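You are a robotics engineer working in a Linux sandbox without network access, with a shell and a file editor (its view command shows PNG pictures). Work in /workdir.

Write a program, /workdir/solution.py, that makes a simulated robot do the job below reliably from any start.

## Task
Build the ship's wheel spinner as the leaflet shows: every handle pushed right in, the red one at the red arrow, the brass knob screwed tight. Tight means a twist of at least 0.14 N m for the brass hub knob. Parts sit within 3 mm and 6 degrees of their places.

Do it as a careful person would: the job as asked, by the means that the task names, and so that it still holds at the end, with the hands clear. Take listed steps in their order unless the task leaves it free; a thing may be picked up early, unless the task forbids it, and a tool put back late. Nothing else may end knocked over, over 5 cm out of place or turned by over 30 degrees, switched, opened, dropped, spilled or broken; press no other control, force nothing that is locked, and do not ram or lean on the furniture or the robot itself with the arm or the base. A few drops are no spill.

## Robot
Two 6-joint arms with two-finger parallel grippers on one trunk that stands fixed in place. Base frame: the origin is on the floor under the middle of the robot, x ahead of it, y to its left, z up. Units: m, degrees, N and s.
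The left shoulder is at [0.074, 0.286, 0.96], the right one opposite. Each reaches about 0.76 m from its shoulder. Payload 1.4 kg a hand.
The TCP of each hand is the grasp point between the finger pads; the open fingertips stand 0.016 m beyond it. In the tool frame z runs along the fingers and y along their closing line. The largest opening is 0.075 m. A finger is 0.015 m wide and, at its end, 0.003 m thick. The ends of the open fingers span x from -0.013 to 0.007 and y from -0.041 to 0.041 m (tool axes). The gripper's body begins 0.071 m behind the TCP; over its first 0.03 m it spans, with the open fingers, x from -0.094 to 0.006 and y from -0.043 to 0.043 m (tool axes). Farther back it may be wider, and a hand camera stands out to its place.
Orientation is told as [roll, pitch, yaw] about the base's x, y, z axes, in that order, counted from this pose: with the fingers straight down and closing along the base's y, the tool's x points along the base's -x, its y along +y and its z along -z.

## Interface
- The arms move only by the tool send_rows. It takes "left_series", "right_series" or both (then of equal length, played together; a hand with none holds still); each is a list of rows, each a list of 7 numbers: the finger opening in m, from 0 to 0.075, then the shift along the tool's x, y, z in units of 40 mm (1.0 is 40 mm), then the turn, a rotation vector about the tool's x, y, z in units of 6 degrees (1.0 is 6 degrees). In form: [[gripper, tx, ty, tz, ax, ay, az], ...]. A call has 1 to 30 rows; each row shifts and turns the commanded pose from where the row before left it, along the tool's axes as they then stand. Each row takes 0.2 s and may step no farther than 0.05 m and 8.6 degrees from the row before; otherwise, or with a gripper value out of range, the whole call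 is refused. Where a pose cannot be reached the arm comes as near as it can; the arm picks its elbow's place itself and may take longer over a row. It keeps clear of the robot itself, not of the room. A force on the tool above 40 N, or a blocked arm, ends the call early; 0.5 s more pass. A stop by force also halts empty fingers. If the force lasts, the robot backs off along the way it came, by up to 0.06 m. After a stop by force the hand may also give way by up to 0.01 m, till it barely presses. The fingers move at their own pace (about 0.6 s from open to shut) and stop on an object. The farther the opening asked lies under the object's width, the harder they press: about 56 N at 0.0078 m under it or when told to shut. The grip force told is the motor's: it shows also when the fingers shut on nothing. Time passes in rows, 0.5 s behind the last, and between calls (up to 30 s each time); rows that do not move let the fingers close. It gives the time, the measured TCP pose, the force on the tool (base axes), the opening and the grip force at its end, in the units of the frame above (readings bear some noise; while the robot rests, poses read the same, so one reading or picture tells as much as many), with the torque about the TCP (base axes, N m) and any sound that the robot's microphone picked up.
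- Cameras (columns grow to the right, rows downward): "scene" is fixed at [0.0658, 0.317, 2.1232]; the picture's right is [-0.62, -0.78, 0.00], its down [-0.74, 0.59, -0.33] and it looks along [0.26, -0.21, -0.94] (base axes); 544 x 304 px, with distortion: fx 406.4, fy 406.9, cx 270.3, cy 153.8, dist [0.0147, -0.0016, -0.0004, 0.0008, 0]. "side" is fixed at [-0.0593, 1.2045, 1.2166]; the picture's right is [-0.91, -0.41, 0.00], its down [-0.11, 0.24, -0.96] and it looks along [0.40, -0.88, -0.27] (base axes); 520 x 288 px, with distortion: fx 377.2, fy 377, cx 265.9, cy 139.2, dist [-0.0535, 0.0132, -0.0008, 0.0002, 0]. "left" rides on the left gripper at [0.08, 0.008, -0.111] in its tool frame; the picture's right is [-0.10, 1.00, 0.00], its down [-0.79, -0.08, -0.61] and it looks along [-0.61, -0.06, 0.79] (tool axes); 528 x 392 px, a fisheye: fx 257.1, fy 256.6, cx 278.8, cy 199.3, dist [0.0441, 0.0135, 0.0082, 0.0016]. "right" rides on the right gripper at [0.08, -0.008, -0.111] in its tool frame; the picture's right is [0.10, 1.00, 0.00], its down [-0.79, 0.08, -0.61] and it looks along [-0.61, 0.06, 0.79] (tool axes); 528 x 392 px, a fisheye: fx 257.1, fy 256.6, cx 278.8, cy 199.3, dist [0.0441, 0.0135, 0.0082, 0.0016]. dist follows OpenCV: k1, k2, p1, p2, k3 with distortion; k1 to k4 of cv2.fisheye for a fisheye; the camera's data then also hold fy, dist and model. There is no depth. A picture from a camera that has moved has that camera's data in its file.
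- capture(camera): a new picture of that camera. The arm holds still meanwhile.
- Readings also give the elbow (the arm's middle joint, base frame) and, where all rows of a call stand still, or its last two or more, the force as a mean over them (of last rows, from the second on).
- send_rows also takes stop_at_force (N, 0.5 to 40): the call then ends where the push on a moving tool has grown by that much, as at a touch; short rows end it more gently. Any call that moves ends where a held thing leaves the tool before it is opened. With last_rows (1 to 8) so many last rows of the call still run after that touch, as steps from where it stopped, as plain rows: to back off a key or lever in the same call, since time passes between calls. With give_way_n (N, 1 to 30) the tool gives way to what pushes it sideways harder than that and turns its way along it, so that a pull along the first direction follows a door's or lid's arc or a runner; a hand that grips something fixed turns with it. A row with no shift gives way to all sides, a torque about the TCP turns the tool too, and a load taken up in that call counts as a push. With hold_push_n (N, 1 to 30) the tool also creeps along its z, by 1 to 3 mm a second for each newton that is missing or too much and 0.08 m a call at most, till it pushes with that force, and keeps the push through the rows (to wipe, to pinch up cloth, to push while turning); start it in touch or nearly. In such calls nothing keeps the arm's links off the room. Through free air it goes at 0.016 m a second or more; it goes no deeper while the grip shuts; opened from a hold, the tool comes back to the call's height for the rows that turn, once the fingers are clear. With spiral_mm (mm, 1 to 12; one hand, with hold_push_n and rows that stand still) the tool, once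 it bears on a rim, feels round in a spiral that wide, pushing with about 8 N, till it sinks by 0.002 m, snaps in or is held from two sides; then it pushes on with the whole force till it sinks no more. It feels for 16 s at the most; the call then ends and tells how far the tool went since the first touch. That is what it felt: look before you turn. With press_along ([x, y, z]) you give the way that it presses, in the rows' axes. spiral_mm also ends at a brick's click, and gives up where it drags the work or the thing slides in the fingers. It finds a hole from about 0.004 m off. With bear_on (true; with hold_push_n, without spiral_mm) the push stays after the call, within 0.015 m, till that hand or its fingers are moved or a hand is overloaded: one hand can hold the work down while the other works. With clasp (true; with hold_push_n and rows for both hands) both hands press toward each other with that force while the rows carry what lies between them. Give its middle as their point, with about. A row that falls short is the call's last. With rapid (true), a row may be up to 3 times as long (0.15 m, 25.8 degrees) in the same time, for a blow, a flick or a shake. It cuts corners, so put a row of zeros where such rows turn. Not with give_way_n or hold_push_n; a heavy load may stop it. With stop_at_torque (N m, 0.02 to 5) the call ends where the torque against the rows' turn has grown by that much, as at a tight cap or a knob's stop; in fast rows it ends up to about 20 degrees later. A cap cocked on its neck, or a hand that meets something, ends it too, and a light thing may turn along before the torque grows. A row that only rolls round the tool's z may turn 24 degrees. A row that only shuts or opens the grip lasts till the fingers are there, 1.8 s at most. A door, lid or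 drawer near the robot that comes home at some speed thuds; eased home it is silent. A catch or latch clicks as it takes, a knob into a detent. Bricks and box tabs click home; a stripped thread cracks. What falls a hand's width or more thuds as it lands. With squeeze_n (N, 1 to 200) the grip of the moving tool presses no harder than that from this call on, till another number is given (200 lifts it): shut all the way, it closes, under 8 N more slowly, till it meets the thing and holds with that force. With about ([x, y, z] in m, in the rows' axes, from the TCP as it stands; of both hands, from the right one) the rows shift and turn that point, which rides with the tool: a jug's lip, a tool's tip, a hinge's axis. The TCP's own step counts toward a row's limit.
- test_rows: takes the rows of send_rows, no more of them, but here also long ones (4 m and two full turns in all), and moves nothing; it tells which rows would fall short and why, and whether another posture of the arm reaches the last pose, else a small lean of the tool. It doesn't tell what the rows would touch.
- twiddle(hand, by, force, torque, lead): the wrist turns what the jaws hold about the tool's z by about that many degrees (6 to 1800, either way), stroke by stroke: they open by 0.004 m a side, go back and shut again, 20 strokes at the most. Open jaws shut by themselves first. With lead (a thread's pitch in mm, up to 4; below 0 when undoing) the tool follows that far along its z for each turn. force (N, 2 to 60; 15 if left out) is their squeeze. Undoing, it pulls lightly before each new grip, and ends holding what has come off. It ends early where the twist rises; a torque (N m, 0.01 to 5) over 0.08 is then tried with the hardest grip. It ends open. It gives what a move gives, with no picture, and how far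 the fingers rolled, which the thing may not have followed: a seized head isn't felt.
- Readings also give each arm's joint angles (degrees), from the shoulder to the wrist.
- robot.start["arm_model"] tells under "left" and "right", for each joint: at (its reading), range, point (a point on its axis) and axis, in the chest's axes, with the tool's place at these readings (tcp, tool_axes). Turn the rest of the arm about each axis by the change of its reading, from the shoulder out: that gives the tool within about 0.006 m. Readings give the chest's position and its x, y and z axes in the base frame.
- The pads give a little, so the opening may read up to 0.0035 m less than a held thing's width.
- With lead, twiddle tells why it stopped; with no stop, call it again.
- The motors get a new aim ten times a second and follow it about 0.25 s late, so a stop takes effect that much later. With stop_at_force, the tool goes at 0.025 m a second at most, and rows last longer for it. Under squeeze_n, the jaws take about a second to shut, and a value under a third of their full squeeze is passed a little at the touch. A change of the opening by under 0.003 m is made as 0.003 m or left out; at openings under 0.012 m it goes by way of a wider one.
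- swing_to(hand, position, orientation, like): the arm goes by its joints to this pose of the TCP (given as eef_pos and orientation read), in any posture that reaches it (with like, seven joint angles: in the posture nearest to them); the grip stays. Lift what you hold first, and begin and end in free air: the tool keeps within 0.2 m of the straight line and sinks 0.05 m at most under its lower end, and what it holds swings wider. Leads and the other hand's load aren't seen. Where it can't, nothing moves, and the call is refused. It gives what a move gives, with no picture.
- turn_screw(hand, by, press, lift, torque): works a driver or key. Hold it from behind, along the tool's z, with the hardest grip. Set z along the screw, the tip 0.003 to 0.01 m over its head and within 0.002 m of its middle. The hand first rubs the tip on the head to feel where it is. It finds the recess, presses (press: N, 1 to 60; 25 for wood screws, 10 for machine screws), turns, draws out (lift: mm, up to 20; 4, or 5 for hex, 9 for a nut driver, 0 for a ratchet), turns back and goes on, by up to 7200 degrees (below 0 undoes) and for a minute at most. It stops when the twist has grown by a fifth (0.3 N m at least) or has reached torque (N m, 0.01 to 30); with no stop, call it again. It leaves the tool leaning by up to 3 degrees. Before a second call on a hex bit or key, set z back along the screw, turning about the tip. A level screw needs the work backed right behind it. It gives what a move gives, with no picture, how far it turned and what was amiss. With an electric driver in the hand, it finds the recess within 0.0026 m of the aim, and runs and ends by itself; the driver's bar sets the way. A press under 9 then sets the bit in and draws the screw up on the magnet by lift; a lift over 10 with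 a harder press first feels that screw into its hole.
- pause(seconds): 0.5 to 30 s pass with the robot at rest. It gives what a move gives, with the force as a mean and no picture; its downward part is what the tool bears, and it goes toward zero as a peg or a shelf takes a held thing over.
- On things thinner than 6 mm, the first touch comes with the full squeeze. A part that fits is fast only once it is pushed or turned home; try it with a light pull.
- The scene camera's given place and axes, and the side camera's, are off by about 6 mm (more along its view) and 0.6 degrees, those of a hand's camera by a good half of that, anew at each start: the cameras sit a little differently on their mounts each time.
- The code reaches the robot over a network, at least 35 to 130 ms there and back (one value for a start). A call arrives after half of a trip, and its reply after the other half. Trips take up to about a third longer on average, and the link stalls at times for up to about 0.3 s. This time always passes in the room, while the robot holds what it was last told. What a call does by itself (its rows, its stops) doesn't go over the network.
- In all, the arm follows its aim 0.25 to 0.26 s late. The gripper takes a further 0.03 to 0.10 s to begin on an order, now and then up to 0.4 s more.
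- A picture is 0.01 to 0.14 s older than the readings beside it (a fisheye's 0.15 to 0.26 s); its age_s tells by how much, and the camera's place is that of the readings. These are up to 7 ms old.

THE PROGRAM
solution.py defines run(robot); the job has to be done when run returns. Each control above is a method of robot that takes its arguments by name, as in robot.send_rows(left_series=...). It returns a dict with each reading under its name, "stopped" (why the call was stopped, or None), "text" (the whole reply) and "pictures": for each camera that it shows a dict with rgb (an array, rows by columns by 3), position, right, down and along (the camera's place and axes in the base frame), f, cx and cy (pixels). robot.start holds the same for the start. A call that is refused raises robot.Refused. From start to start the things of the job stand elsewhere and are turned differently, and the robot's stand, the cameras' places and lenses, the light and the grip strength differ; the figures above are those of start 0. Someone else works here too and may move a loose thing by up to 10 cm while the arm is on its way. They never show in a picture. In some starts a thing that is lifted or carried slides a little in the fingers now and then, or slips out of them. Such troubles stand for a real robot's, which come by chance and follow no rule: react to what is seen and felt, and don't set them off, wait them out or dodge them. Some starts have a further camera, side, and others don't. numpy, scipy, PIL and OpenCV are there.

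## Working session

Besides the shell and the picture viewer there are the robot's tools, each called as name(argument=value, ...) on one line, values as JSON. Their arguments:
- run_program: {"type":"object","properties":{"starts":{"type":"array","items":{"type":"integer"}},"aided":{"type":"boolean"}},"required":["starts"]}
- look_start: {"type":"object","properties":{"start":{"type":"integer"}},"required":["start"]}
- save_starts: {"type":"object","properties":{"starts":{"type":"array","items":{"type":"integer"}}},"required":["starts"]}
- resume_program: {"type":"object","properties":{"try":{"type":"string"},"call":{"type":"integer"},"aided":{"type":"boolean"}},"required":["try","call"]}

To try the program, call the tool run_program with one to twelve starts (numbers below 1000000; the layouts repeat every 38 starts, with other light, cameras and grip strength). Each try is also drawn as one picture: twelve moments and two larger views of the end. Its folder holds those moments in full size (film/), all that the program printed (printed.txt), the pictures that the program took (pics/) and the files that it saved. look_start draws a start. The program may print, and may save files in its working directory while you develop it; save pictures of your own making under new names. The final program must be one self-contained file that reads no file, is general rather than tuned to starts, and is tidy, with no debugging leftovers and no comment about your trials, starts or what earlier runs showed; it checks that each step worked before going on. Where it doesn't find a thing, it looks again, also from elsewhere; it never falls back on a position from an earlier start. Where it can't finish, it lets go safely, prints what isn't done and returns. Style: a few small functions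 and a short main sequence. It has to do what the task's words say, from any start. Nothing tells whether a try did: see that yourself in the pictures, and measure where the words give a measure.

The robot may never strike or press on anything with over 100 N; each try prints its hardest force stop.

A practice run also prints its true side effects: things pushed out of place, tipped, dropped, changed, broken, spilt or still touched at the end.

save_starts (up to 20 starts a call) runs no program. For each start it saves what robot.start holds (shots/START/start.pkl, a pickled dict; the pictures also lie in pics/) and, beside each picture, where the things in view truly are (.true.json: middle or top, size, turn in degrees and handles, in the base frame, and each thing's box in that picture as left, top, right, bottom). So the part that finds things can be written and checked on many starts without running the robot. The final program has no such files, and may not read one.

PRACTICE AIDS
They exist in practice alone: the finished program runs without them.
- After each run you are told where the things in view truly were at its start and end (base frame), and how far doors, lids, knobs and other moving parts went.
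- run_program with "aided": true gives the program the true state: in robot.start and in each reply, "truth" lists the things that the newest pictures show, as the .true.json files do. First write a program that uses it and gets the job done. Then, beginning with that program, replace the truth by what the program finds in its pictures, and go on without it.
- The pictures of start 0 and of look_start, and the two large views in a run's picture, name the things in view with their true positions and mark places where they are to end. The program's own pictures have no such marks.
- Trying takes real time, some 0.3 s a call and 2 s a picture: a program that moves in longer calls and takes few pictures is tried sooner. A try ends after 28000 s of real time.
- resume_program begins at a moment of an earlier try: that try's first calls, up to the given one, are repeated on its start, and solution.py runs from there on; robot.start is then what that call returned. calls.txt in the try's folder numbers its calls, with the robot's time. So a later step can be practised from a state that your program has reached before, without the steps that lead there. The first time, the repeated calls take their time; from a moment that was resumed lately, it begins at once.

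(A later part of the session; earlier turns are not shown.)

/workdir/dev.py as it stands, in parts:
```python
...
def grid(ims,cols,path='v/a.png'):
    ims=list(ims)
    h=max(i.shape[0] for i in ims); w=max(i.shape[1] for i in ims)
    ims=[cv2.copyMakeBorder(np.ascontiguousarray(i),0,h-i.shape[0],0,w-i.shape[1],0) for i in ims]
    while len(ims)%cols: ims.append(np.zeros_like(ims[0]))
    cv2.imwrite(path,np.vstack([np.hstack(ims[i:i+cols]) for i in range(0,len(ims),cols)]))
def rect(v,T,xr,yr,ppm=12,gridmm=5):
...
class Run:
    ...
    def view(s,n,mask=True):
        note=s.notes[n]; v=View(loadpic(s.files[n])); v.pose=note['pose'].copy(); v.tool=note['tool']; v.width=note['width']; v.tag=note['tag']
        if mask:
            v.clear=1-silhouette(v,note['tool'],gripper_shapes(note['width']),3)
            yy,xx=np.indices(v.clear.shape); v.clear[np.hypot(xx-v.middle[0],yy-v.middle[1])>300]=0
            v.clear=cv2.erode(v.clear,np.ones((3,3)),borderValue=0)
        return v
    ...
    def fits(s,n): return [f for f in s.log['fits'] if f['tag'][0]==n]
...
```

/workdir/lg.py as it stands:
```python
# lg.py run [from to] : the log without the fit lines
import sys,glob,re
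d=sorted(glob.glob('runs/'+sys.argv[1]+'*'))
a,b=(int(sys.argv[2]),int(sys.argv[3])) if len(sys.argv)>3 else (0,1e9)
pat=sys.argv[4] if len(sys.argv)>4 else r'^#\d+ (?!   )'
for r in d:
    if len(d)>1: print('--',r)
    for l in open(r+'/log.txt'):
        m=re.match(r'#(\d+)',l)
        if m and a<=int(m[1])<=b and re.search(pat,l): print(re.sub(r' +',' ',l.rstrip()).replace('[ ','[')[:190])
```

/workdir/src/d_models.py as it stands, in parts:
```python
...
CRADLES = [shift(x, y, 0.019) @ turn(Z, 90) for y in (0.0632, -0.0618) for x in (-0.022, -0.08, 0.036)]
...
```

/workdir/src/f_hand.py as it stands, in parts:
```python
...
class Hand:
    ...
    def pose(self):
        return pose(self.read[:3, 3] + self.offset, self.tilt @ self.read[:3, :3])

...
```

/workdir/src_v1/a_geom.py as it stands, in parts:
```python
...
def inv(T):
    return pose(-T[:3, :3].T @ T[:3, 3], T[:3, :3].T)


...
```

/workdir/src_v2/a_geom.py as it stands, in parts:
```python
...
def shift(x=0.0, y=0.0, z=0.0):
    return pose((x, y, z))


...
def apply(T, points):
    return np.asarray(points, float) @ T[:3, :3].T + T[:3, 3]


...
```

```bash
cd /workdir && cat > h10.py <<'EOF'
exec(open('dev.py').read())
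r=Run('027_start73'); ims=[]
for n,k in ((553,0),(553,1),(553,3),(553,2)):
    f=max([f for f in r.fits(n) if f['model']=='board_model'],key=lambda f:f['q']); v=r.view(n); v.pose=f['pose']
    T=f['T']@CRADLES[k]; e=apply(inv(T),v.pose[:3,3]); print(e)
    ims.append(rect(v,T@shift(z=-.003),(-40,40),(-30,30),8))
r=Run('027_start60'); 
for n in [n for n in r.notes if r.notes[n]['tag'][1]=='left'][-1:]:
    pass
grid(ims,2)
EOF
python3 h10.py
```

```text
[-0.104   0.0963  0.2334]
[-0.104   0.0383  0.2334]
[0.021  0.0963 0.2334]
[-0.104   0.1543  0.2334]
```

View /workdir/v/a.png

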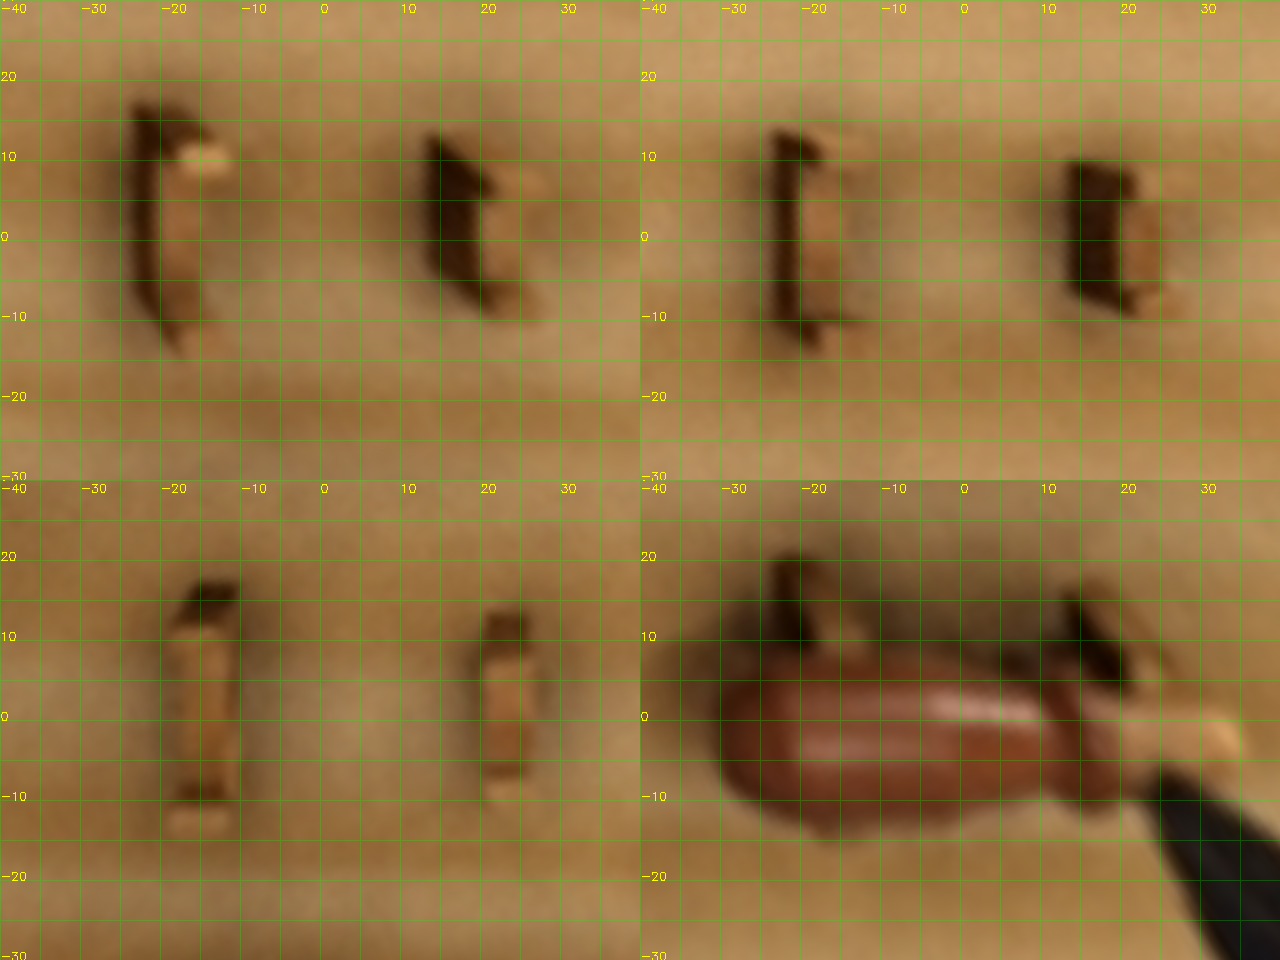

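```bash
cd /workdir && for s in runs/027*; do echo $s $(grep -c 'over stud' $s/log.txt) $(grep 'lean, swing' $s/log.txt | cut -d' ' -f4-) twists $(grep -c twist $s/log.txt) wheel $(grep -c 'over seat' $s/log.txt); done; python3 lg.py 027_start64 60 240 '^#\d+ +(over stud|held|take|knob \[|FAILED|pass)' | cut -c1-130; python3 lg.py 027_start46 172 200 . | cut -c1-150
```

```text
runs/027_start38 4 20 50 twists 23 wheel 9
runs/027_start41 17 10 50 twists 23 wheel 6
runs/027_start44 42 35 30 twists 38 wheel 5
runs/027_start46 60 10 50 10 50 10 50 10 50 twists 23 wheel 5
runs/027_start48 19 10 50 twists 24 wheel 6
runs/027_start53 14 30 40 twists 29 wheel 8
runs/027_start60 5 10 50 twists 25 wheel 5
runs/027_start63 3 10 50 twists 24 wheel 6
runs/027_start64 29 10 50 10 50 twists 23 wheel 5
runs/027_start71 48 15 50 10 50 twists 23 wheel 8
runs/027_start72 7 25 50 twists 23 wheel 7
runs/027_start73 21 10 50 twists 23 wheel 5
#69 knob [318.6 -93.8 760. ] tilt [0. 0.] yaw -9.4 <bras 316 -94 772 y-44 t0>
#72 knob [317.9 -94.3 760. ] tilt [0. 0.] yaw -12.0 <bras 316 -94 772 y-44 t0>
#75 take 0.0302 0.0022
#77 held [3.4 -0.4 22. ] tilt [0.1 -10.3] yaw 135.0
#82 over stud 0.87 [1.8 0.7 91.4] tilt [-0.2 0.2] yaw 56.7 <bras 398 39 878 y26 t1>
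#88 over stud 0.61 [-1. -0.8 61.9] tilt [0.1 0.7] yaw 57.1 <bras 396 37 849 y26 t1>
#91 over stud 0.65 [-0.1 0.6 63.9] tilt [-0. 0.3] yaw 57.1 <bras 397 39 851 y25 t1>
#94 over stud 0.56 [0.7 0.1 60.1] tilt [-0.2 0. ] yaw 57.1 <bras 397 38 847 y25 t0>
#98 over stud 0.62 [1.1 0.4 63. ] tilt [0.2 0.4] yaw 57.6 <bras 398 38 850 y25 t1>
#101 over stud 0.6 [0.4 1.1 60.2] tilt [0.3 0.5] yaw 57.9 <bras 397 39 847 y25 t1>
#107 over stud 0.7 [-2.4 2.3 61. ] tilt [0.3 0.6] yaw 58.3 <bras 394 40 848 y26 t1>
#110 over stud 0.67 [-1.2 -0.2 63.3] tilt [0.1 0.3] yaw 58.2 <bras 395 38 851 y26 t1>
#113 over stud 0.64 [-1.2 -0.9 58.9] tilt [-0.1 0.2] yaw 58.5 <bras 395 37 846 y26 t0>
#119 over stud 0.62 [1.4 0. 62.2] tilt [0.2 0.6] yaw 58.8 <bras 398 38 849 y25 t1>
#123 over stud 0.66 [2.3 0.5 64. ] tilt [0.2 0.6] yaw 59.3 <bras 399 38 851 y26 t1>
#126 over stud 0.66 [1.8 1. 60.2] tilt [-0. 0.3] yaw 59.3 <bras 398 39 847 y26 t1>
#132 over stud 0.77 [-1.6 -0. 64.9] tilt [-0.2 0.2] yaw 59.5 <bras 395 38 852 y26 t0>
#135 over stud 0.68 [-1.7 -0.3 64.5] tilt [-0.1 0.3] yaw 59.3 <bras 395 38 852 y26 t0>
#138 over stud 0.68 [-3.3 -0.6 63.6] tilt [-0. 0.3] yaw 59.2 <bras 393 37 851 y26 t1>
#141 over stud 0.68 [-3.3 -1.1 60.2] tilt [-0.1 0.3] yaw 58.9 <bras 393 37 848 y26 t0>
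#147 over stud 0.69 [-2.5 0.6 62.2] tilt [0.2 0.7] yaw 58.3 <bras 394 38 849 y25 t1>
#150 over stud 0.66 [0. -0.8 64. ] tilt [-0. 0.2] yaw 58.9 <bras 397 37 851 y25 t0>
#153 over stud 0.63 [0.6 -1.3 60.2] tilt [-0.2 0.1] yaw 58.6 <bras 397 37 847 y25 t0>
#159 over stud 0.64 [4.4 1.2 61.5] tilt [0.2 0.7] yaw 58.6 <bras 401 39 849 y26 t1>
#162 over stud 0.67 [3.2 2.3 60.1] tilt [0.3 0.6] yaw 58.9 <bras 400 40 847 y26 t1>
#167 over stud 0.67 [-3.9 1.3 62.2] tilt [0.2 0.3] yaw 59.4 <bras 393 39 850 y26 t1>
#170 over stud 0.72 [-4. -1.2 64.4] tilt [-0. 0.1] yaw 58.8 <bras 393 37 852 y26 t0>
#173 over stud 0.75 [-4.4 -1.3 60.2] tilt [-0.1 0. ] yaw 58.7 <bras 392 37 848 y26 t0>
#173 FAILED fit_knob the knob does not go onto the stud
#183 knob [318.1 -94.1 760. ] tilt [0. 0.] yaw -11.6 <bras 316 -94 772 y-43 t0>
#186 knob [317.9 -93.9 760. ] tilt [0. 0.] yaw -12.1 <bras 316 -94 772 y-43 t0>
#189 knob [317.9 -93.8 760. ] tilt [0. 0.] yaw -12.1 <bras 316 -94 772 y-43 t0>
#192 take 0.0304 0.0008
#194 held [1.4 -0.5 21.1] tilt [0.1 -9.8] yaw 134.9
#199 over stud 0.88 [0.4 1.1 86.4] tilt [-0.3 -0.1] yaw 56.7 <bras 397 39 873 y26 t0>
#203 over stud 0.68 [0.3 1.2 63. ] tilt [0.2 -0.1] yaw 56.7 <bras 397 39 850 y26 t0>
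#206 over stud 0.66 [0.9 0.3 63.1] tilt [0.1 -0.2] yaw 56.7 <bras 398 38 850 y26 t0>
#209 over stud 0.69 [0.7 -0.2 63.2] tilt [0.1 -0.1] yaw 56.5 <bras 398 38 850 y26 t0>
#212 over stud 0.64 [-0.9 -0.5 56.9] tilt [0.1 0.2] yaw 56.6 <bras 396 37 844 y26 t0>
#172 wheel 0.81 [417.2 216.1 821.4] tilt [0.2 -0.2] yaw -53.5
#172 base 1.0 [417. 215.9 775.3] tilt [0.1 0. ] yaw -17.5
#172 spinner [1. 0.82] [0.1 0.1 46.1] tilt [0.2 -0.1] yaw -36.0 <numb 415 215 797 y93 t0> <ship 415 215 811 y5 t0>
#172 over stud 0.75 [-4.2 -2.7 60.2] tilt [0.2 -0.2] yaw 82.3 <bras 411 213 847 y17 t0>
#172 FAILED fit_knob the knob does not go onto the stud
#179 == fit_knob
#179 lean, swing 10 50
#182 wheel 0.81 [412.5 219.6 822.8] tilt [0.3 -0.7] yaw -53.8
#182 base 1.0 [411.3 218.8 778.5] tilt [0.2 0.6] yaw -17.5
#182 spinner [0.99 0.81] [0. 0.2 46. ] tilt [0.1 -0.1] yaw -35.8 <numb 415 215 797 y93 t0> <ship 415 215 811 y5 t0>
#182 knob 0.88 [326.5 80.8 760. ] tilt [0. 0.] yaw 4.4
#182 knob [326.5 80.8 760. ] tilt [0. 0.] yaw 4.8 <bras 327 80 772 y-59 t0>
#185 wheel 0.77 [412.6 219.2 821.1] tilt [0.2 0. ] yaw -53.8
#185 base 1.0 [412.4 218.7 774.9] tilt [0.1 -0.2] yaw -17.7
#185 spinner [0.98 0.76] [0. 0.2 46.1] tilt [0.1 -0. ] yaw -36.1 <numb 415 215 797 y93 t0> <ship 415 215 811 y5 t0>
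#185 knob 0.92 [327. 80.6 760. ] tilt [0. 0.] yaw 5.3
#185 knob [327. 80.6 760. ] tilt [0. 0.] yaw 5.6 <bras 327 80 772 y-59 t0>
#189 wheel 0.88 [412.4 219. 821.9] tilt [0.1 -0.3] yaw -53.9
#189 base 0.98 [412.1 218.8 776.1] tilt [0.3 -0.5] yaw -17.6
#189 spinner [0.98 0.87] [0.1 0.2 46.1] tilt [-0. 0.] yaw -36.3 <numb 415 215 797 y93 t0> <ship 415 215 811 y5 t0>
#189 knob 0.87 [326.3 80.3 760. ] tilt [0. 0.] yaw 5.5
#189 knob [326.3 80.3 760. ] tilt [0. 0.] yaw 5.5 <bras 327 80 772 y-59 t0>
#191 take 0.0304 0.001
#193 held [2.6 -0.2 21.8] tilt [0.3 -9.7] yaw 134.7
#194 send_rows stopped: stopped in row 6 (left hand): the held thing left the tool; the commanded pose is now the measured one
#194 FAILED fit_knob a part slipped out of the fingers
#197 == fit_knob
#197 lean, swing 10 50
#200 wheel 0.82 [412. 219.1 820.9] tilt [0.4 -0.8] yaw -54.0
#200 base 1.0 [410.8 218.4 776.7] tilt [0.4 0.4] yaw -17.6
#200 spinner [1. 0.8] [0. 0.2 46. ] tilt [0.1 -0.1] yaw -36.0 <numb 415 215 797 y93 t0> <ship 415 215 811 y5 t0>
#200 knob 0.91 [329. 84.6 760. ] tilt [0. 0.] yaw 5.4
#200 knob [329. 84.6 760. ] tilt [0. 0.] yaw 5.7 <bras 330 84 772 y-66 t0>
```

```bash
cd /workdir; ls; wc -l src/*; cat build.sh; cat src/f_hand.py
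```

```text
__pycache__
board5.pkl
build.sh
calls.py
dev.py
disc5.pkl
e1.py
ed.py
exp
h1.py
h10.py
h2.py
h3.py
h4.py
h5.pkl
h5.py
h6.py
h7.py
h8.py
h9.py
hooks.py
k1.py
k2.py
k3.py
k4.py
k5.py
k6.py
lg.py
mm.py
mont.py
pics
runs
sh.py
shots
solution.py
src
src_v1
src_v2
start0
t1.py
t10.py
t11.py
t12.py
t13.py
t14.py
t15.py
t16.py
t2.py
t3.py
t4.py
t5.py
t6.py
t7.py
t8.py
t9.py
tt.py
up.py
v
wheel5.pkl
   90 src/a_geom.py
   47 src/b_view.py
  153 src/c_fit.py
  106 src/d_models.py
  127 src/e_search.py
  153 src/f_hand.py
  243 src/g_job.py
  210 src/h_knob.py
  293 src/i_handles.py
 1422 total
#!/bin/bash
# build.sh [exp/file.py] : dev build; build.sh final : clean build
cd /workdir
if [ "$1" == "final" ]; then cat src/*.py | grep -v '^ *say(' > solution.py
else cat src/*.py $1 hooks.py > solution.py; fi
python3 -m py_compile solution.py && wc -l solution.py


# ---------------------------------------------------------------- the hands

class Failed(Exception):
    """A step did not work out."""


class Slipped(Failed):
    """A thing left the fingers, over this place."""

    def __init__(self, place):
        super().__init__("a part slipped out of the fingers")
        self.place = place


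def held_pose(position, heading, lean):
    """A tool pose whose fingers lean away from the camera, toward `heading`, and close level."""
    return shift(*position) @ turn(Z, heading) @ turn(Y, -lean) @ DOWN


class Hand:
    """One arm with its camera. Its poses are the readings, corrected by what it last saw at rest."""

    def __init__(self, robot, name):
        self.robot, self.name = robot, name
        self.root = np.array(robot.start["chest position"]) + np.array(robot.start["arm_model"][name]["point"][0]) * [1, 1, 0]
        self.tilt, self.offset, self.opening = np.eye(3), np.zeros(3), OPEN
        self.held = self.taken_at = None        # a held thing in the tool's axes, and the reading where it was taken
        self.note(robot.start)
        self.told_mount = inv(self.read) @ View(robot.start["pictures"][name]).pose
        self.mounts = []
        self.find_mount(robot.start["pictures"][name])

    def note(self, reply):
        self.read = tool_pose(reply[f"{self.name}_eef_pos"], reply[f"{self.name}_orientation"])
        self.width = reply[f"{self.name}_gripper_width"]
        self.force = np.array(reply[f"{self.name}_wrist_force"])
        self.torque = np.array(reply[f"{self.name}_torque"])
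        self.stopped = reply["stopped"]

    @property
    def pose(self):
        return pose(self.read[:3, 3] + self.offset, self.tilt @ self.read[:3, :3])

    def as_read(self, T):
        return pose(T[:3, 3] - self.offset, self.tilt.T @ T[:3, :3])

    def bearing(self, T):
        return azimuth(T[:3, 3] - self.root)

    def ease(self, T):
        """How many degrees the joints keep from their limits, and the elbow from straight, at a tool pose."""
        T = self.as_read(T)
        wrist = apply(T, (-0.0435, 0, -0.167)) - self.root
        arm = turn(Z, -azimuth(wrist))
        wrist, (x, _, z) = apply(arm, wrist), (arm @ T)[:3, :3].T
        lean = np.arctan2(z[0], -z[2])
        out, up = wrist[0] - 0.02 - 0.074 * np.sin(lean), wrist[2] + 0.074 * np.cos(lean)
        bend = (out ** 2 + up ** 2 - 0.264 ** 2 - 0.252 ** 2) / (2 * 0.264 * 0.252)
        if bend >= 1:
            return -28 - 100 * (bend - 1)
        bend = np.arccos(bend)
        forearm = np.arctan2(up, out) - np.arctan2(0.264 * np.sin(bend), 0.252 + 0.264 * np.cos(bend))
        pitch = np.degrees(forearm - lean) + 76.2
        roll = np.degrees(np.arccos(np.clip(-x @ (np.cos(lean), 0, np.sin(lean)), -1, 1)))
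        return min(np.degrees(bend) - 28, 88 - abs(pitch), 88 - np.degrees(np.arcsin(abs(z[1]))), 118 - roll)

    def play(self, path, **options):
        """Runs through tool poses, one row each."""
        poses = [self.read] + [self.as_read(T) for T in path]
        steps = [inv(a) @ b for a, b in zip(poses, poses[1:])]
        rows = [[float(v) for v in (self.opening, *step[:3, 3] / 0.04, *np.degrees(rotvec(step)) / 6)] for step in steps]
        for first in range(0, len(rows), 30):
            try:
                self.note(self.robot.send_rows(**{f"{self.name}_series": rows[first:first + 30]}, **options))
            except self.robot.Refused as why:
                raise Failed(f"a move was refused: {why}")
            if self.held is not None and self.width < 0.008:
                place, self.held = self.pose @ self.held, None
                raise Slipped(place)
            if self.stopped:
                break

    def line(self, target, step=0.02):
        start = self.pose
        way, spin = target[:3, 3] - start[:3, 3], rotvec(inv(start) @ target)
        count = int(max(np.linalg.norm(way) / step, np.degrees(np.linalg.norm(spin)) / 7)) + 1
        return [shift(*way * f) @ start @ nudge(np.r_[0, 0, 0, spin * f]) for f in np.arange(1, count + 1) / count]

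    def miss(self, target):
        step = inv(self.pose) @ target
        return max(np.linalg.norm(step[:3, 3]), 0.05 * np.linalg.norm(rotvec(step)))

    def move(self, target, within=0.004, step=0.02):
        for _ in range(4):
            self.play(self.line(target, step))
            if self.miss(target) < within:
                return
            if self.stopped:
                raise Failed(f"the {self.name} hand was stopped on its way")
        if self.miss(target) > 0.015:
            raise Failed(f"the {self.name} hand does not reach its aim")

    def travel(self, target, height, within=0.004):
        """Goes to a pose, crossing at a height if it is not near."""
        if apart(self.pose, target) > 0.03:
            if self.pose[2, 3] < height - 0.01:
                self.move(above(self.pose, height - self.pose[2, 3]), 0.012)
            if target[2, 3] < height - 0.01:
                self.move(above(target, height - target[2, 3]), 0.012)
        self.move(target, within)

    def push(self, direction, force, rows):
        self.play([self.pose] * rows, hold_push_n=force, press_along=(self.pose[:3, :3].T @ direction).tolist())

    def grip(self, opening):
        if opening > 0:
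            self.held = None
        self.opening = opening
        self.play([self.pose] * 3)

    def find_mount(self, picture):
        """Places the camera on the hand by where it sees the open fingers."""
        view = View(picture)
        view.pose = self.told_mount
        for step in ((0, 0, 0), (3, 0, -4), (-3, 0, 4), (0, 3, 0), (0, -3, 0)):
            fingers = Body(view, shift(*np.array(step) / 1000), fingers_model, [0.005] * 3 + [0.3] * 3)
            T, share = fit([fingers], (10, 6, 3, 2))[0]
            self.mounts.append((share, inv(T) @ self.told_mount))
        self.mount = max(self.mounts, key=lambda found: found[0])[1]

    def look(self):
        self.note(self.robot.pause(seconds=0.5))
        picture = self.robot.capture(camera=self.name)["pictures"][self.name]
        if self.width > OPEN - 0.0005 and len(self.mounts) < 20:
            self.find_mount(picture)
        view = View(picture)
        view.pose = self.pose @ self.mount
        view.clear = 1 - silhouette(view, self.pose, gripper_shapes(self.width), 3)
        rows, columns = np.indices(view.clear.shape)
        view.clear[np.hypot(columns - view.middle[0], rows - view.middle[1]) > 300] = 0
        view.clear = cv2.erode(view.clear, np.ones((3, 3)), borderValue=0)
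        return view

    def level(self, view, T, height):
        """Corrects the hand and its view by a thing seen at T that truly lies level at `height`."""
        before, tcp = self.pose, self.pose[:3, 3]
        righting = nudge(np.r_[0, 0, 0, np.cross(T[:3, 2], Z)])
        self.tilt = righting[:3, :3] @ self.tilt
        self.offset[2] += height - (tcp + apply(righting, T[:3, 3] - tcp))[2]
        view.pose = self.pose @ inv(before) @ view.pose
        return upright(self.pose @ inv(before) @ T, height)
```

```bash
cd /workdir; cat src/g_job.py
```

```text
# ---------------------------------------------------------------- looking and taking

CLEAR = 0.885           # fingertips pass over everything at this height
LEANS = (10, 15, 20, 25, 30, 35, 40)


class Job:
    """The hands, and where the things were last seen. Till then: the middle of the area to search."""

    def __init__(self, robot):
        self.left, self.right = Hand(robot, "left"), Hand(robot, "right")
        self.board = shift(0.46, -0.2, BOARD_TOP)
        self.base = shift(0.46, 0.1, DISC_TOP)
        self.wheel = shift(0.43, 0.42, BOARD_TOP + WHEEL_THICK)
        self.knob = self.front = None
        self.fallen = None      # where the part of the present step slipped out
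        self.started = False    # whether that part is on its stud or in its hole
        self.handles = 0        # how many are right in


def easiest(options, poses, cost):
    """The cheapest option among those whose (hand, pose) pairs all lie well within reach."""
    return max(options, key=lambda option: min(12, *(hand.ease(T) for hand, T in poses(option))) - cost(option))


def gaze(hand, place):
    """Holds the camera over a place, so that the fingers do not hide it."""
    def over(lean):
        return held_pose(place[:3, 3], hand.bearing(place), lean) @ shift(-0.026, 0, -0.15)
    hand.travel(over(easiest((0, *LEANS), lambda lean: [(hand, over(lean))], lambda lean: 0.1 * lean)), CLEAR, 0.015)


def views(hand, place, from_here=True):
    """Pictures of a place: from where the hand is, from over it and from around it."""
    if from_here:
        yield hand.look()
    for aside in ((0, 0), (-0.05, 0.08), (-0.05, -0.08), (0.05, 0)):
        gaze(hand, shift(*aside) @ place)
        yield hand.look()


def look_for(hand, part, near, reach, from_here=True):
    for view in views(hand, near, from_here):
        T = sight(view, part, near, reach)
        if T is not None:
            return view, T
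    raise Failed(f"the {part.name} is not to be seen")


def survey(job):
    job.board = job.front = job.right.level(*look_for(job.right, BOARD, job.board, 0.2, False), BOARD_TOP)
    park(job.right)
    job.base = job.left.level(*look_for(job.left, BASE, job.base, 0.22, False), DISC_TOP)
    job.knob = job.board @ shift(0.06, 0)


def approach(hand, thing, grip_on, see, heights):
    """Comes down over a thing, looking again at each height and following if it has moved."""
    for height in heights:
        for _ in range(4):
            hand.travel(above(grip_on(thing), height), CLEAR, 0.003)
            thing = see(thing)
            if hand.miss(above(grip_on(thing), height)) < 0.015 + 0.25 * height:
                break
        else:
            raise Failed("the hand does not get over the thing")
    return thing


def take(hand, grip, width):
    """Goes down to a grip and shuts the fingers, which must then have the right width between them."""
    hand.move(grip, 0.0015, 0.008)
    opening = hand.opening
    hand.grip(0)
    say('take', hand.width, round(hand.miss(grip), 4))
    if abs(hand.width - width) > 0.0022:
        let_go(hand, opening)
        raise Failed(f"the {hand.name} hand missed its grip")
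    hand.taken_at = hand.read


def let_go(hand, opening):
    hand.grip(opening)
    hand.move(above(hand.pose, 0.045), 0.01, 0.012)


def put_back(hand):
    """Sets a held thing down where it was taken."""
    if hand.held is not None:
        hand.travel(hand.pose @ inv(hand.read) @ hand.taken_at, CLEAR)
    if hand.opening == 0:
        let_go(hand, min(hand.width + 0.02, OPEN))


def park(hand):
    rest = held_pose((0.32, 0.3 * np.sign(hand.root[1]), 0.95), 0, 10)
    if hand.miss(rest) > 0.03:
        hand.travel(rest, CLEAR, 0.02)


# ---------------------------------------------------------------- the wheel

RIM_WIDTH, RIM_OPENING = 0.0215, 0.045
PLAY = [0.0002, 0.0002, 0.0002, 0.3, 0.3, 8]        # of the wheel on its axle


def rim_grip(wheel, angle, side, lean):
    """A grip on the rim at an angle between two spokes; the fingers lean along the rim to one side."""
    heading = angle + 90 * side
    return wheel @ held_pose(0.0755 * radial(angle) - 0.001 * Z - 0.007 * radial(heading), heading, lean)


def seat_of(job):
    return shift(*job.base[:2, 3], DISC_TOP + WHEEL_TOP)


def see_spinner(job, hand, view, turning=True):
    """Finds the base with the wheel on it, and levels the hand by both. A wheel not turning keeps its place on the base."""
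    on_base, base = inv(job.base) @ job.wheel, None
    wheel = sight(view, WHEEL, job.wheel) if turning else None
    if wheel is not None:
        under = wheel @ shift(z=-WHEEL_TOP) @ turn(Z, yaw(job.base) - yaw(wheel))
        base = sight(view.without(wheel, WHEEL_SHAPES), BASE, under, 0.01)
        base = under if base is None else base
        on_base = shift(z=WHEEL_TOP) @ turn(Z, yaw(inv(base) @ wheel))
    else:
        base = sight(view.without(job.wheel, WHEEL_SHAPES, 4), BASE, job.base)
        if base is None:
            return False
    bodies = [Body(view.without(base @ on_base, WHEEL_SHAPES), base, base_model, FIXED),
              Body(view, base @ on_base, wheel_model, PLAY if turning else FIXED)]
    (base, _), (wheel, _) = found = fit(bodies, (4, 3, 2, 2), LOOSE)
    job.base = hand.level(view, base, DISC_TOP)
    job.wheel = job.base @ inv(base) @ wheel
    say('  spinner', np.round([q for _, q in found], 2), desc(inv(job.base) @ job.wheel), truly('numb'), truly('ship'))
    return True


def find_spinner(job, hand, from_here=True):
    for view in views(hand, job.wheel, from_here):
        if see_spinner(job, hand, view):
            return view
    raise Failed("the wheel is not to be seen on its base")


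def pick_wheel(job):
    """Takes the wheel by its rim; returns the yaw at which it is best set down."""
    hand = job.left

    def see(near, from_here=True, reach=0.13):
        view, T = look_for(hand, WHEEL, near, reach, from_here)
        job.wheel = hand.level(view, T, near[2, 3]) if tilt(T) < 8 else T
        return job.wheel

    def plan(wheel):
        def poses(option):
            angle, side, lean, goal = option
            return [(hand, above(rim_grip(T, angle, side, lean), h))
                    for T in (wheel, seat_of(job) @ turn(Z, goal)) for h in (0, 0.08)]

        def cost(option):
            return 0.1 * option[2] + 0.05 * sum(abs(wrap(azimuth(-T[:3, 0]) - hand.bearing(T))) for _, T in poses(option)[::2])

        ways = [(angle, side, lean, hand.bearing(job.base) + aside - angle - 90 * side)
                for angle, side, lean, aside in product(range(30, 360, 60), (1, -1), LEANS[:5], (-40, -20, 0, 20, 40))]
        return easiest(ways, poses, cost)

    hand.opening = RIM_OPENING
    if job.fallen is not None:
        job.wheel, job.fallen = upright(job.fallen, BOARD_TOP + WHEEL_THICK), None
    wheel = see(job.wheel, False, 0.25)
    for _ in range(3):
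        *grip, goal = plan(wheel)
        say('grip', grip, round(goal))
        planned, wheel = wheel, approach(hand, wheel, lambda T: rim_grip(T, *grip), see, [0.08])
        if apart(planned, wheel) < 0.035 and abs(wrap(yaw(planned) - yaw(wheel))) < 10:
            break
    wheel = approach(hand, wheel, lambda T: rim_grip(T, *grip), see, [0.03])
    take(hand, rim_grip(wheel, *grip), RIM_WIDTH)
    hand.held = inv(hand.pose) @ wheel
    hand.move(above(hand.pose, 0.035), 0.01, 0.008)
    return goal


def see_held_wheel(job):
    """Finds the wheel in the hand and the base under it; returns the wheel's place over its seat."""
    hand = job.left
    view = hand.look()
    wheel = sight(view, WHEEL, hand.pose @ hand.held, 0.03)
    if wheel is None:
        raise Failed("the wheel is not to be seen in the hand")
    hand.held = inv(hand.pose) @ wheel
    base = sight(view.without(wheel, WHEEL_SHAPES), BASE, job.base)
    if base is None:
        raise Failed("the base is not to be seen under the wheel")
    job.base = hand.level(view, base, DISC_TOP)
    job.wheel = hand.pose @ hand.held
    say('  over seat', desc(inv(seat_of(job)) @ job.wheel), truly('numb'), truly('ship'))
    return inv(seat_of(job)) @ job.wheel


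def lower_wheel(job, goal):
    """Centres the held wheel over the axle and lowers it; where the hub catches, it is lifted and centred again."""
    hand = job.left

    def aim(height):
        return above(seat_of(job), height) @ turn(Z, goal) @ inv(hand.held)

    def centre(height, within):
        for _ in range(8):
            hand.travel(aim(height), CLEAR, within)
            over = see_held_wheel(job)
            if np.hypot(*over[:2, 3]) < within and tilt(over) < 1.5:
                return

    centre(0.06, 0.004)
    centre(0.042, 0.002)
    for _ in range(6):
        centre(0.028, 0.0009)
        hand.play(hand.line(aim(0.012), 0.003))
        over = see_held_wheel(job)
        if over[2, 3] < 0.0175:
            hand.play(hand.line(aim(0), 0.003))
            return
    raise Failed("the wheel does not go onto the axle")


def is_seated(job):
    view, wheel = look_for(job.left, WHEEL, job.wheel, 0.13)
    base = sight(view.without(wheel, WHEEL_SHAPES), BASE, job.base)
    job.wheel, over = wheel, inv(job.base if base is None else base) @ wheel
    say('  seated', desc(over))
    return np.linalg.norm(over[:3, 3] - WHEEL_TOP * Z) < 0.003 and tilt(over) < 4


def mount_wheel(job):
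    lower_wheel(job, pick_wheel(job))
    let_go(job.left, RIM_OPENING)
    job.wheel = upright(job.wheel, DISC_TOP + WHEEL_TOP)
    if not is_seated(job):
        raise Failed("the wheel does not sit on its axle")
```

```bash
cd /workdir; cat src/h_knob.py
```

```text
# ---------------------------------------------------------------- the knob

KNOB_WIDTH, KNOB_OPENING = 0.0305, 0.048
ON_THREAD, SCREWED_DOWN = 0.0555, 0.048        # the knob's foot over the disc
ON_AXIS = [0.0001, 0.0001, 0.003, 0, 0, 0]


def knob_grip(knob, heading, lean):
    return held_pose(knob[:3, 3] + 0.012 * Z, heading, lean) @ shift(z=-0.01)


def on_axle(job, height):
    return shift(*job.base[:2, 3], DISC_TOP + height)


def ground(job, T):
    """The height of what lies under a place."""
    if np.all(abs(apply(inv(job.board), T[:3, 3])[:2]) < (0.12, 0.135)):
        return BOARD_TOP
    return DISC_TOP if apart(T, job.base) < 0.112 else TABLE


def see_board(job, hand, view):
    """Finds the handle board, and levels the hand by it."""
    board = sight(view, BOARD, job.board)
    if board is not None:
        job.board = hand.level(view, board, BOARD_TOP)
    return board is not None


def landmarks(job, place):
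    """The ways to level a hand near a place, the better one first."""
    by_board = ground(job, place) == BOARD_TOP or apart(place, job.base) > 0.25
    return (see_board, see_spinner) if by_board else (see_spinner, see_board)


def along_sight(view, T, height):
    """Slides a pose along the camera's line of sight to a height."""
    ray = T[:3, 3] - view.pose[:3, 3]
    return shift(*ray * (height - T[2, 3]) / ray[2]) @ T


def find_knob(job, hand, from_here=True):
    for view in views(hand, job.knob, from_here):
        if any(see(job, hand, view) for see in landmarks(job, job.knob)):
            T = sight(view, KNOB, job.knob, 0.15)
            if T is not None:
                job.knob = track(view, KNOB, along_sight(view, T, ground(job, T)))[0]
                say('  knob', desc(job.knob), truly('brass'))
                return job.knob
    raise Failed("the knob is not to be seen")


def pick_knob(job, hand, lean):
    hand.opening = KNOB_OPENING

    def grip_on(knob):
        return knob_grip(knob, hand.bearing(knob), lean)

    knob = approach(hand, job.knob, grip_on, lambda _: find_knob(job, hand), (0.07, 0.03))
    take(hand, grip_on(knob), KNOB_WIDTH)
    hand.held = inv(hand.pose) @ track(hand.look(), KNOB, knob)[0]
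    say('  held', desc(hand.held))


def free_spot(job):
    """A clear place on the table between the handle board and the base, for both hands."""
    def room(spot):
        x, y, _ = abs(apply(inv(job.board), spot[:3, 3]))
        return min(apart(spot, job.base) - 0.112, np.hypot(max(x - 0.12, 0), max(y - 0.135, 0)), 0.05)

    spots = [upright(job.front @ shift(x, y), TABLE) for x, y in product(np.arange(-0.115, 0, 0.01), np.arange(0, 0.4, 0.01))]
    return max(spots, key=lambda spot: room(spot) - 0.05 * max(apart(spot, shift(*hand.root)) for hand in (job.left, job.right)))


def pass_knob(job):
    """The right hand sets the knob down where the left hand reaches it."""
    hand, spot = job.right, free_spot(job)
    lean = easiest(LEANS, lambda lean: [(hand, above(knob_grip(T, hand.bearing(T), lean), h))
                                        for T in (job.knob, spot) for h in (0, 0.07)], lambda lean: 0.1 * lean)
    say('pass', lean, desc(spot))
    pick_knob(job, hand, lean)
    spot = free_spot(job)

    def aim(height):
        T = knob_grip(spot, hand.bearing(spot), lean)
        return shift(*(above(spot, height) - T @ hand.held)[:3, 3]) @ T

    hand.travel(aim(0.015), TABLE + 0.075)
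    hand.push(-Z, 3, 10)
    job.knob = spot
    let_go(hand, KNOB_OPENING)
    park(hand)


def fetch_knob(job, lean):
    """Gets the knob into the left hand, with the right hand's help where it lies too far off."""
    def left_reaches():
        return job.left.ease(above(knob_grip(job.knob, job.left.bearing(job.knob), lean), 0.05)) > 0

    if job.fallen is not None:
        job.knob, job.fallen = upright(job.fallen, TABLE), None
    finder, other = (job.left, job.right) if job.knob[1, 3] > job.base[1, 3] - 0.16 else (job.right, job.left)
    park(other)
    find_knob(job, finder, False)
    if left_reaches():
        park(job.right)
    else:
        park(job.left)
        pass_knob(job)
    pick_knob(job, job.left, lean)


def see_held_knob(job):
    """Finds the base and the knob in the hand; returns the knob's place over the disc's middle."""
    hand = job.left
    view = hand.look()
    if not see_spinner(job, hand, view.without(hand.pose @ hand.held, [KNOB_SHAPE])):
        raise Failed("the base is not to be seen under the knob")
    view.pose = hand.pose @ hand.mount
    knob, share = track(view, KNOB, hand.pose @ hand.held)
    if share < 0.25:
        raise Failed("the knob is not to be seen in the hand")
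    hand.held = inv(hand.pose) @ knob
    say('  over stud', round(share, 2), desc(inv(on_axle(job, 0)) @ knob), truly('brass'))
    return (knob - on_axle(job, 0))[:3, 3]


def start_knob(job, heading, lean):
    """Sets the held knob on the stud, aiming a little differently each time that it does not drop over it."""
    hand = job.left

    def centre(height, within, aside=np.zeros(3)):
        for _ in range(6):
            T = knob_grip(on_axle(job, height), heading, lean)
            hand.travel(shift(*aside + (on_axle(job, height) - T @ hand.held)[:3, 3]) @ T, CLEAR + 0.015, within)
            if np.hypot(*(see_held_knob(job) - aside)[:2]) < within:
                return

    centre(STUD_TOP + 0.025, 0.005)
    for aside in (0, 1.5, -1.5, 3, -3, 0, 4.5, -4.5):
        centre(STUD_TOP + 0.004, 0.0009, radial(heading) * aside / 1000)
        hand.push(-Z, 4, 5)
        if see_held_knob(job)[2] < (STUD_TOP + ON_THREAD) / 2:
            job.knob, job.started, hand.held = on_axle(job, ON_THREAD), True, None
            return
    raise Failed("the knob does not go onto the stud")


def see_knob_on_stud(job):
    """Finds the base and the knob on the stud; returns the height of the knob's foot over the disc."""
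    view = find_spinner(job, job.left)
    knob, share = track(view, KNOB, on_axle(job, job.knob[2, 3] - DISC_TOP), ON_AXIS)
    say('  knob height', round(share, 2), round(knob[2, 3] - DISC_TOP, 4), truly('brass'))
    if share < 0.25:
        job.started, job.fallen = False, job.base
        raise Failed("the knob is not on its stud")
    job.knob = knob
    return knob[2, 3] - DISC_TOP


def twist(job, degrees, torque, home):
    """Turns the gripped knob clockwise, drawing the base back to its home; tells whether the torque stopped it."""
    hand = job.left
    back = np.clip((home - job.base)[:2, 3], -0.005, 0.005) * degrees / 100
    hand.play([shift(*back * f) @ about(job.base, -degrees * f) @ hand.pose for f in np.linspace(0, 1, 21)[1:]],
              stop_at_torque=torque)
    say('twist', degrees, hand.stopped and hand.stopped[:50], hand.torque)
    return bool(hand.stopped) and "torque" in hand.stopped


def screw_knob(job, heading, lean, swing):
    """Runs the knob down stroke by stroke. It is tight once it stalls the wrist or takes the base along."""
    hand, home, down = job.left, job.base, False
    for _ in range(80):
        if hand.opening > 0:
            if hand.miss(knob_grip(job.knob, heading, lean)) > 0.002:
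                hand.move(knob_grip(job.knob, heading, lean), 0.002)
            hand.grip(0)
        facing = yaw(job.base)
        stalled = twist(job, 14, 0.3, home) if down else twist(job, 2 * swing, 0.2, home)
        hand.grip(KNOB_OPENING - 0.005)
        hand.move(knob_grip(job.knob, heading, lean), 0.004)
        height = see_knob_on_stud(job)
        resists = (stalled or wrap(facing - yaw(job.base)) > 4) and height < SCREWED_DOWN + 0.0015
        if resists and down:
            return
        down = resists or down and stalled
    raise Failed("the knob does not get tight")


def fit_knob(job):
    hand = job.left
    bearing = hand.bearing(job.base)
    lean, swing = easiest(
        product(LEANS, (30, 40, 50)),
        lambda way: [(hand, knob_grip(on_axle(job, h), bearing + a, way[0])) for h in (0.045, 0.09) for a in (-way[1], way[1])],
        lambda way: 0.2 * way[0] - 0.1 * way[1])
    say('lean, swing', lean, swing)
    if job.started:
        hand.opening = KNOB_OPENING
        approach(hand, job.knob, lambda T: knob_grip(T, bearing + swing, lean),
                 lambda _: on_axle(job, see_knob_on_stud(job)), [0.04])
    else:
        fetch_knob(job, lean)
        start_knob(job, bearing + swing, lean)
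    screw_knob(job, bearing + swing, lean, swing)
    let_go(hand, KNOB_OPENING)
```

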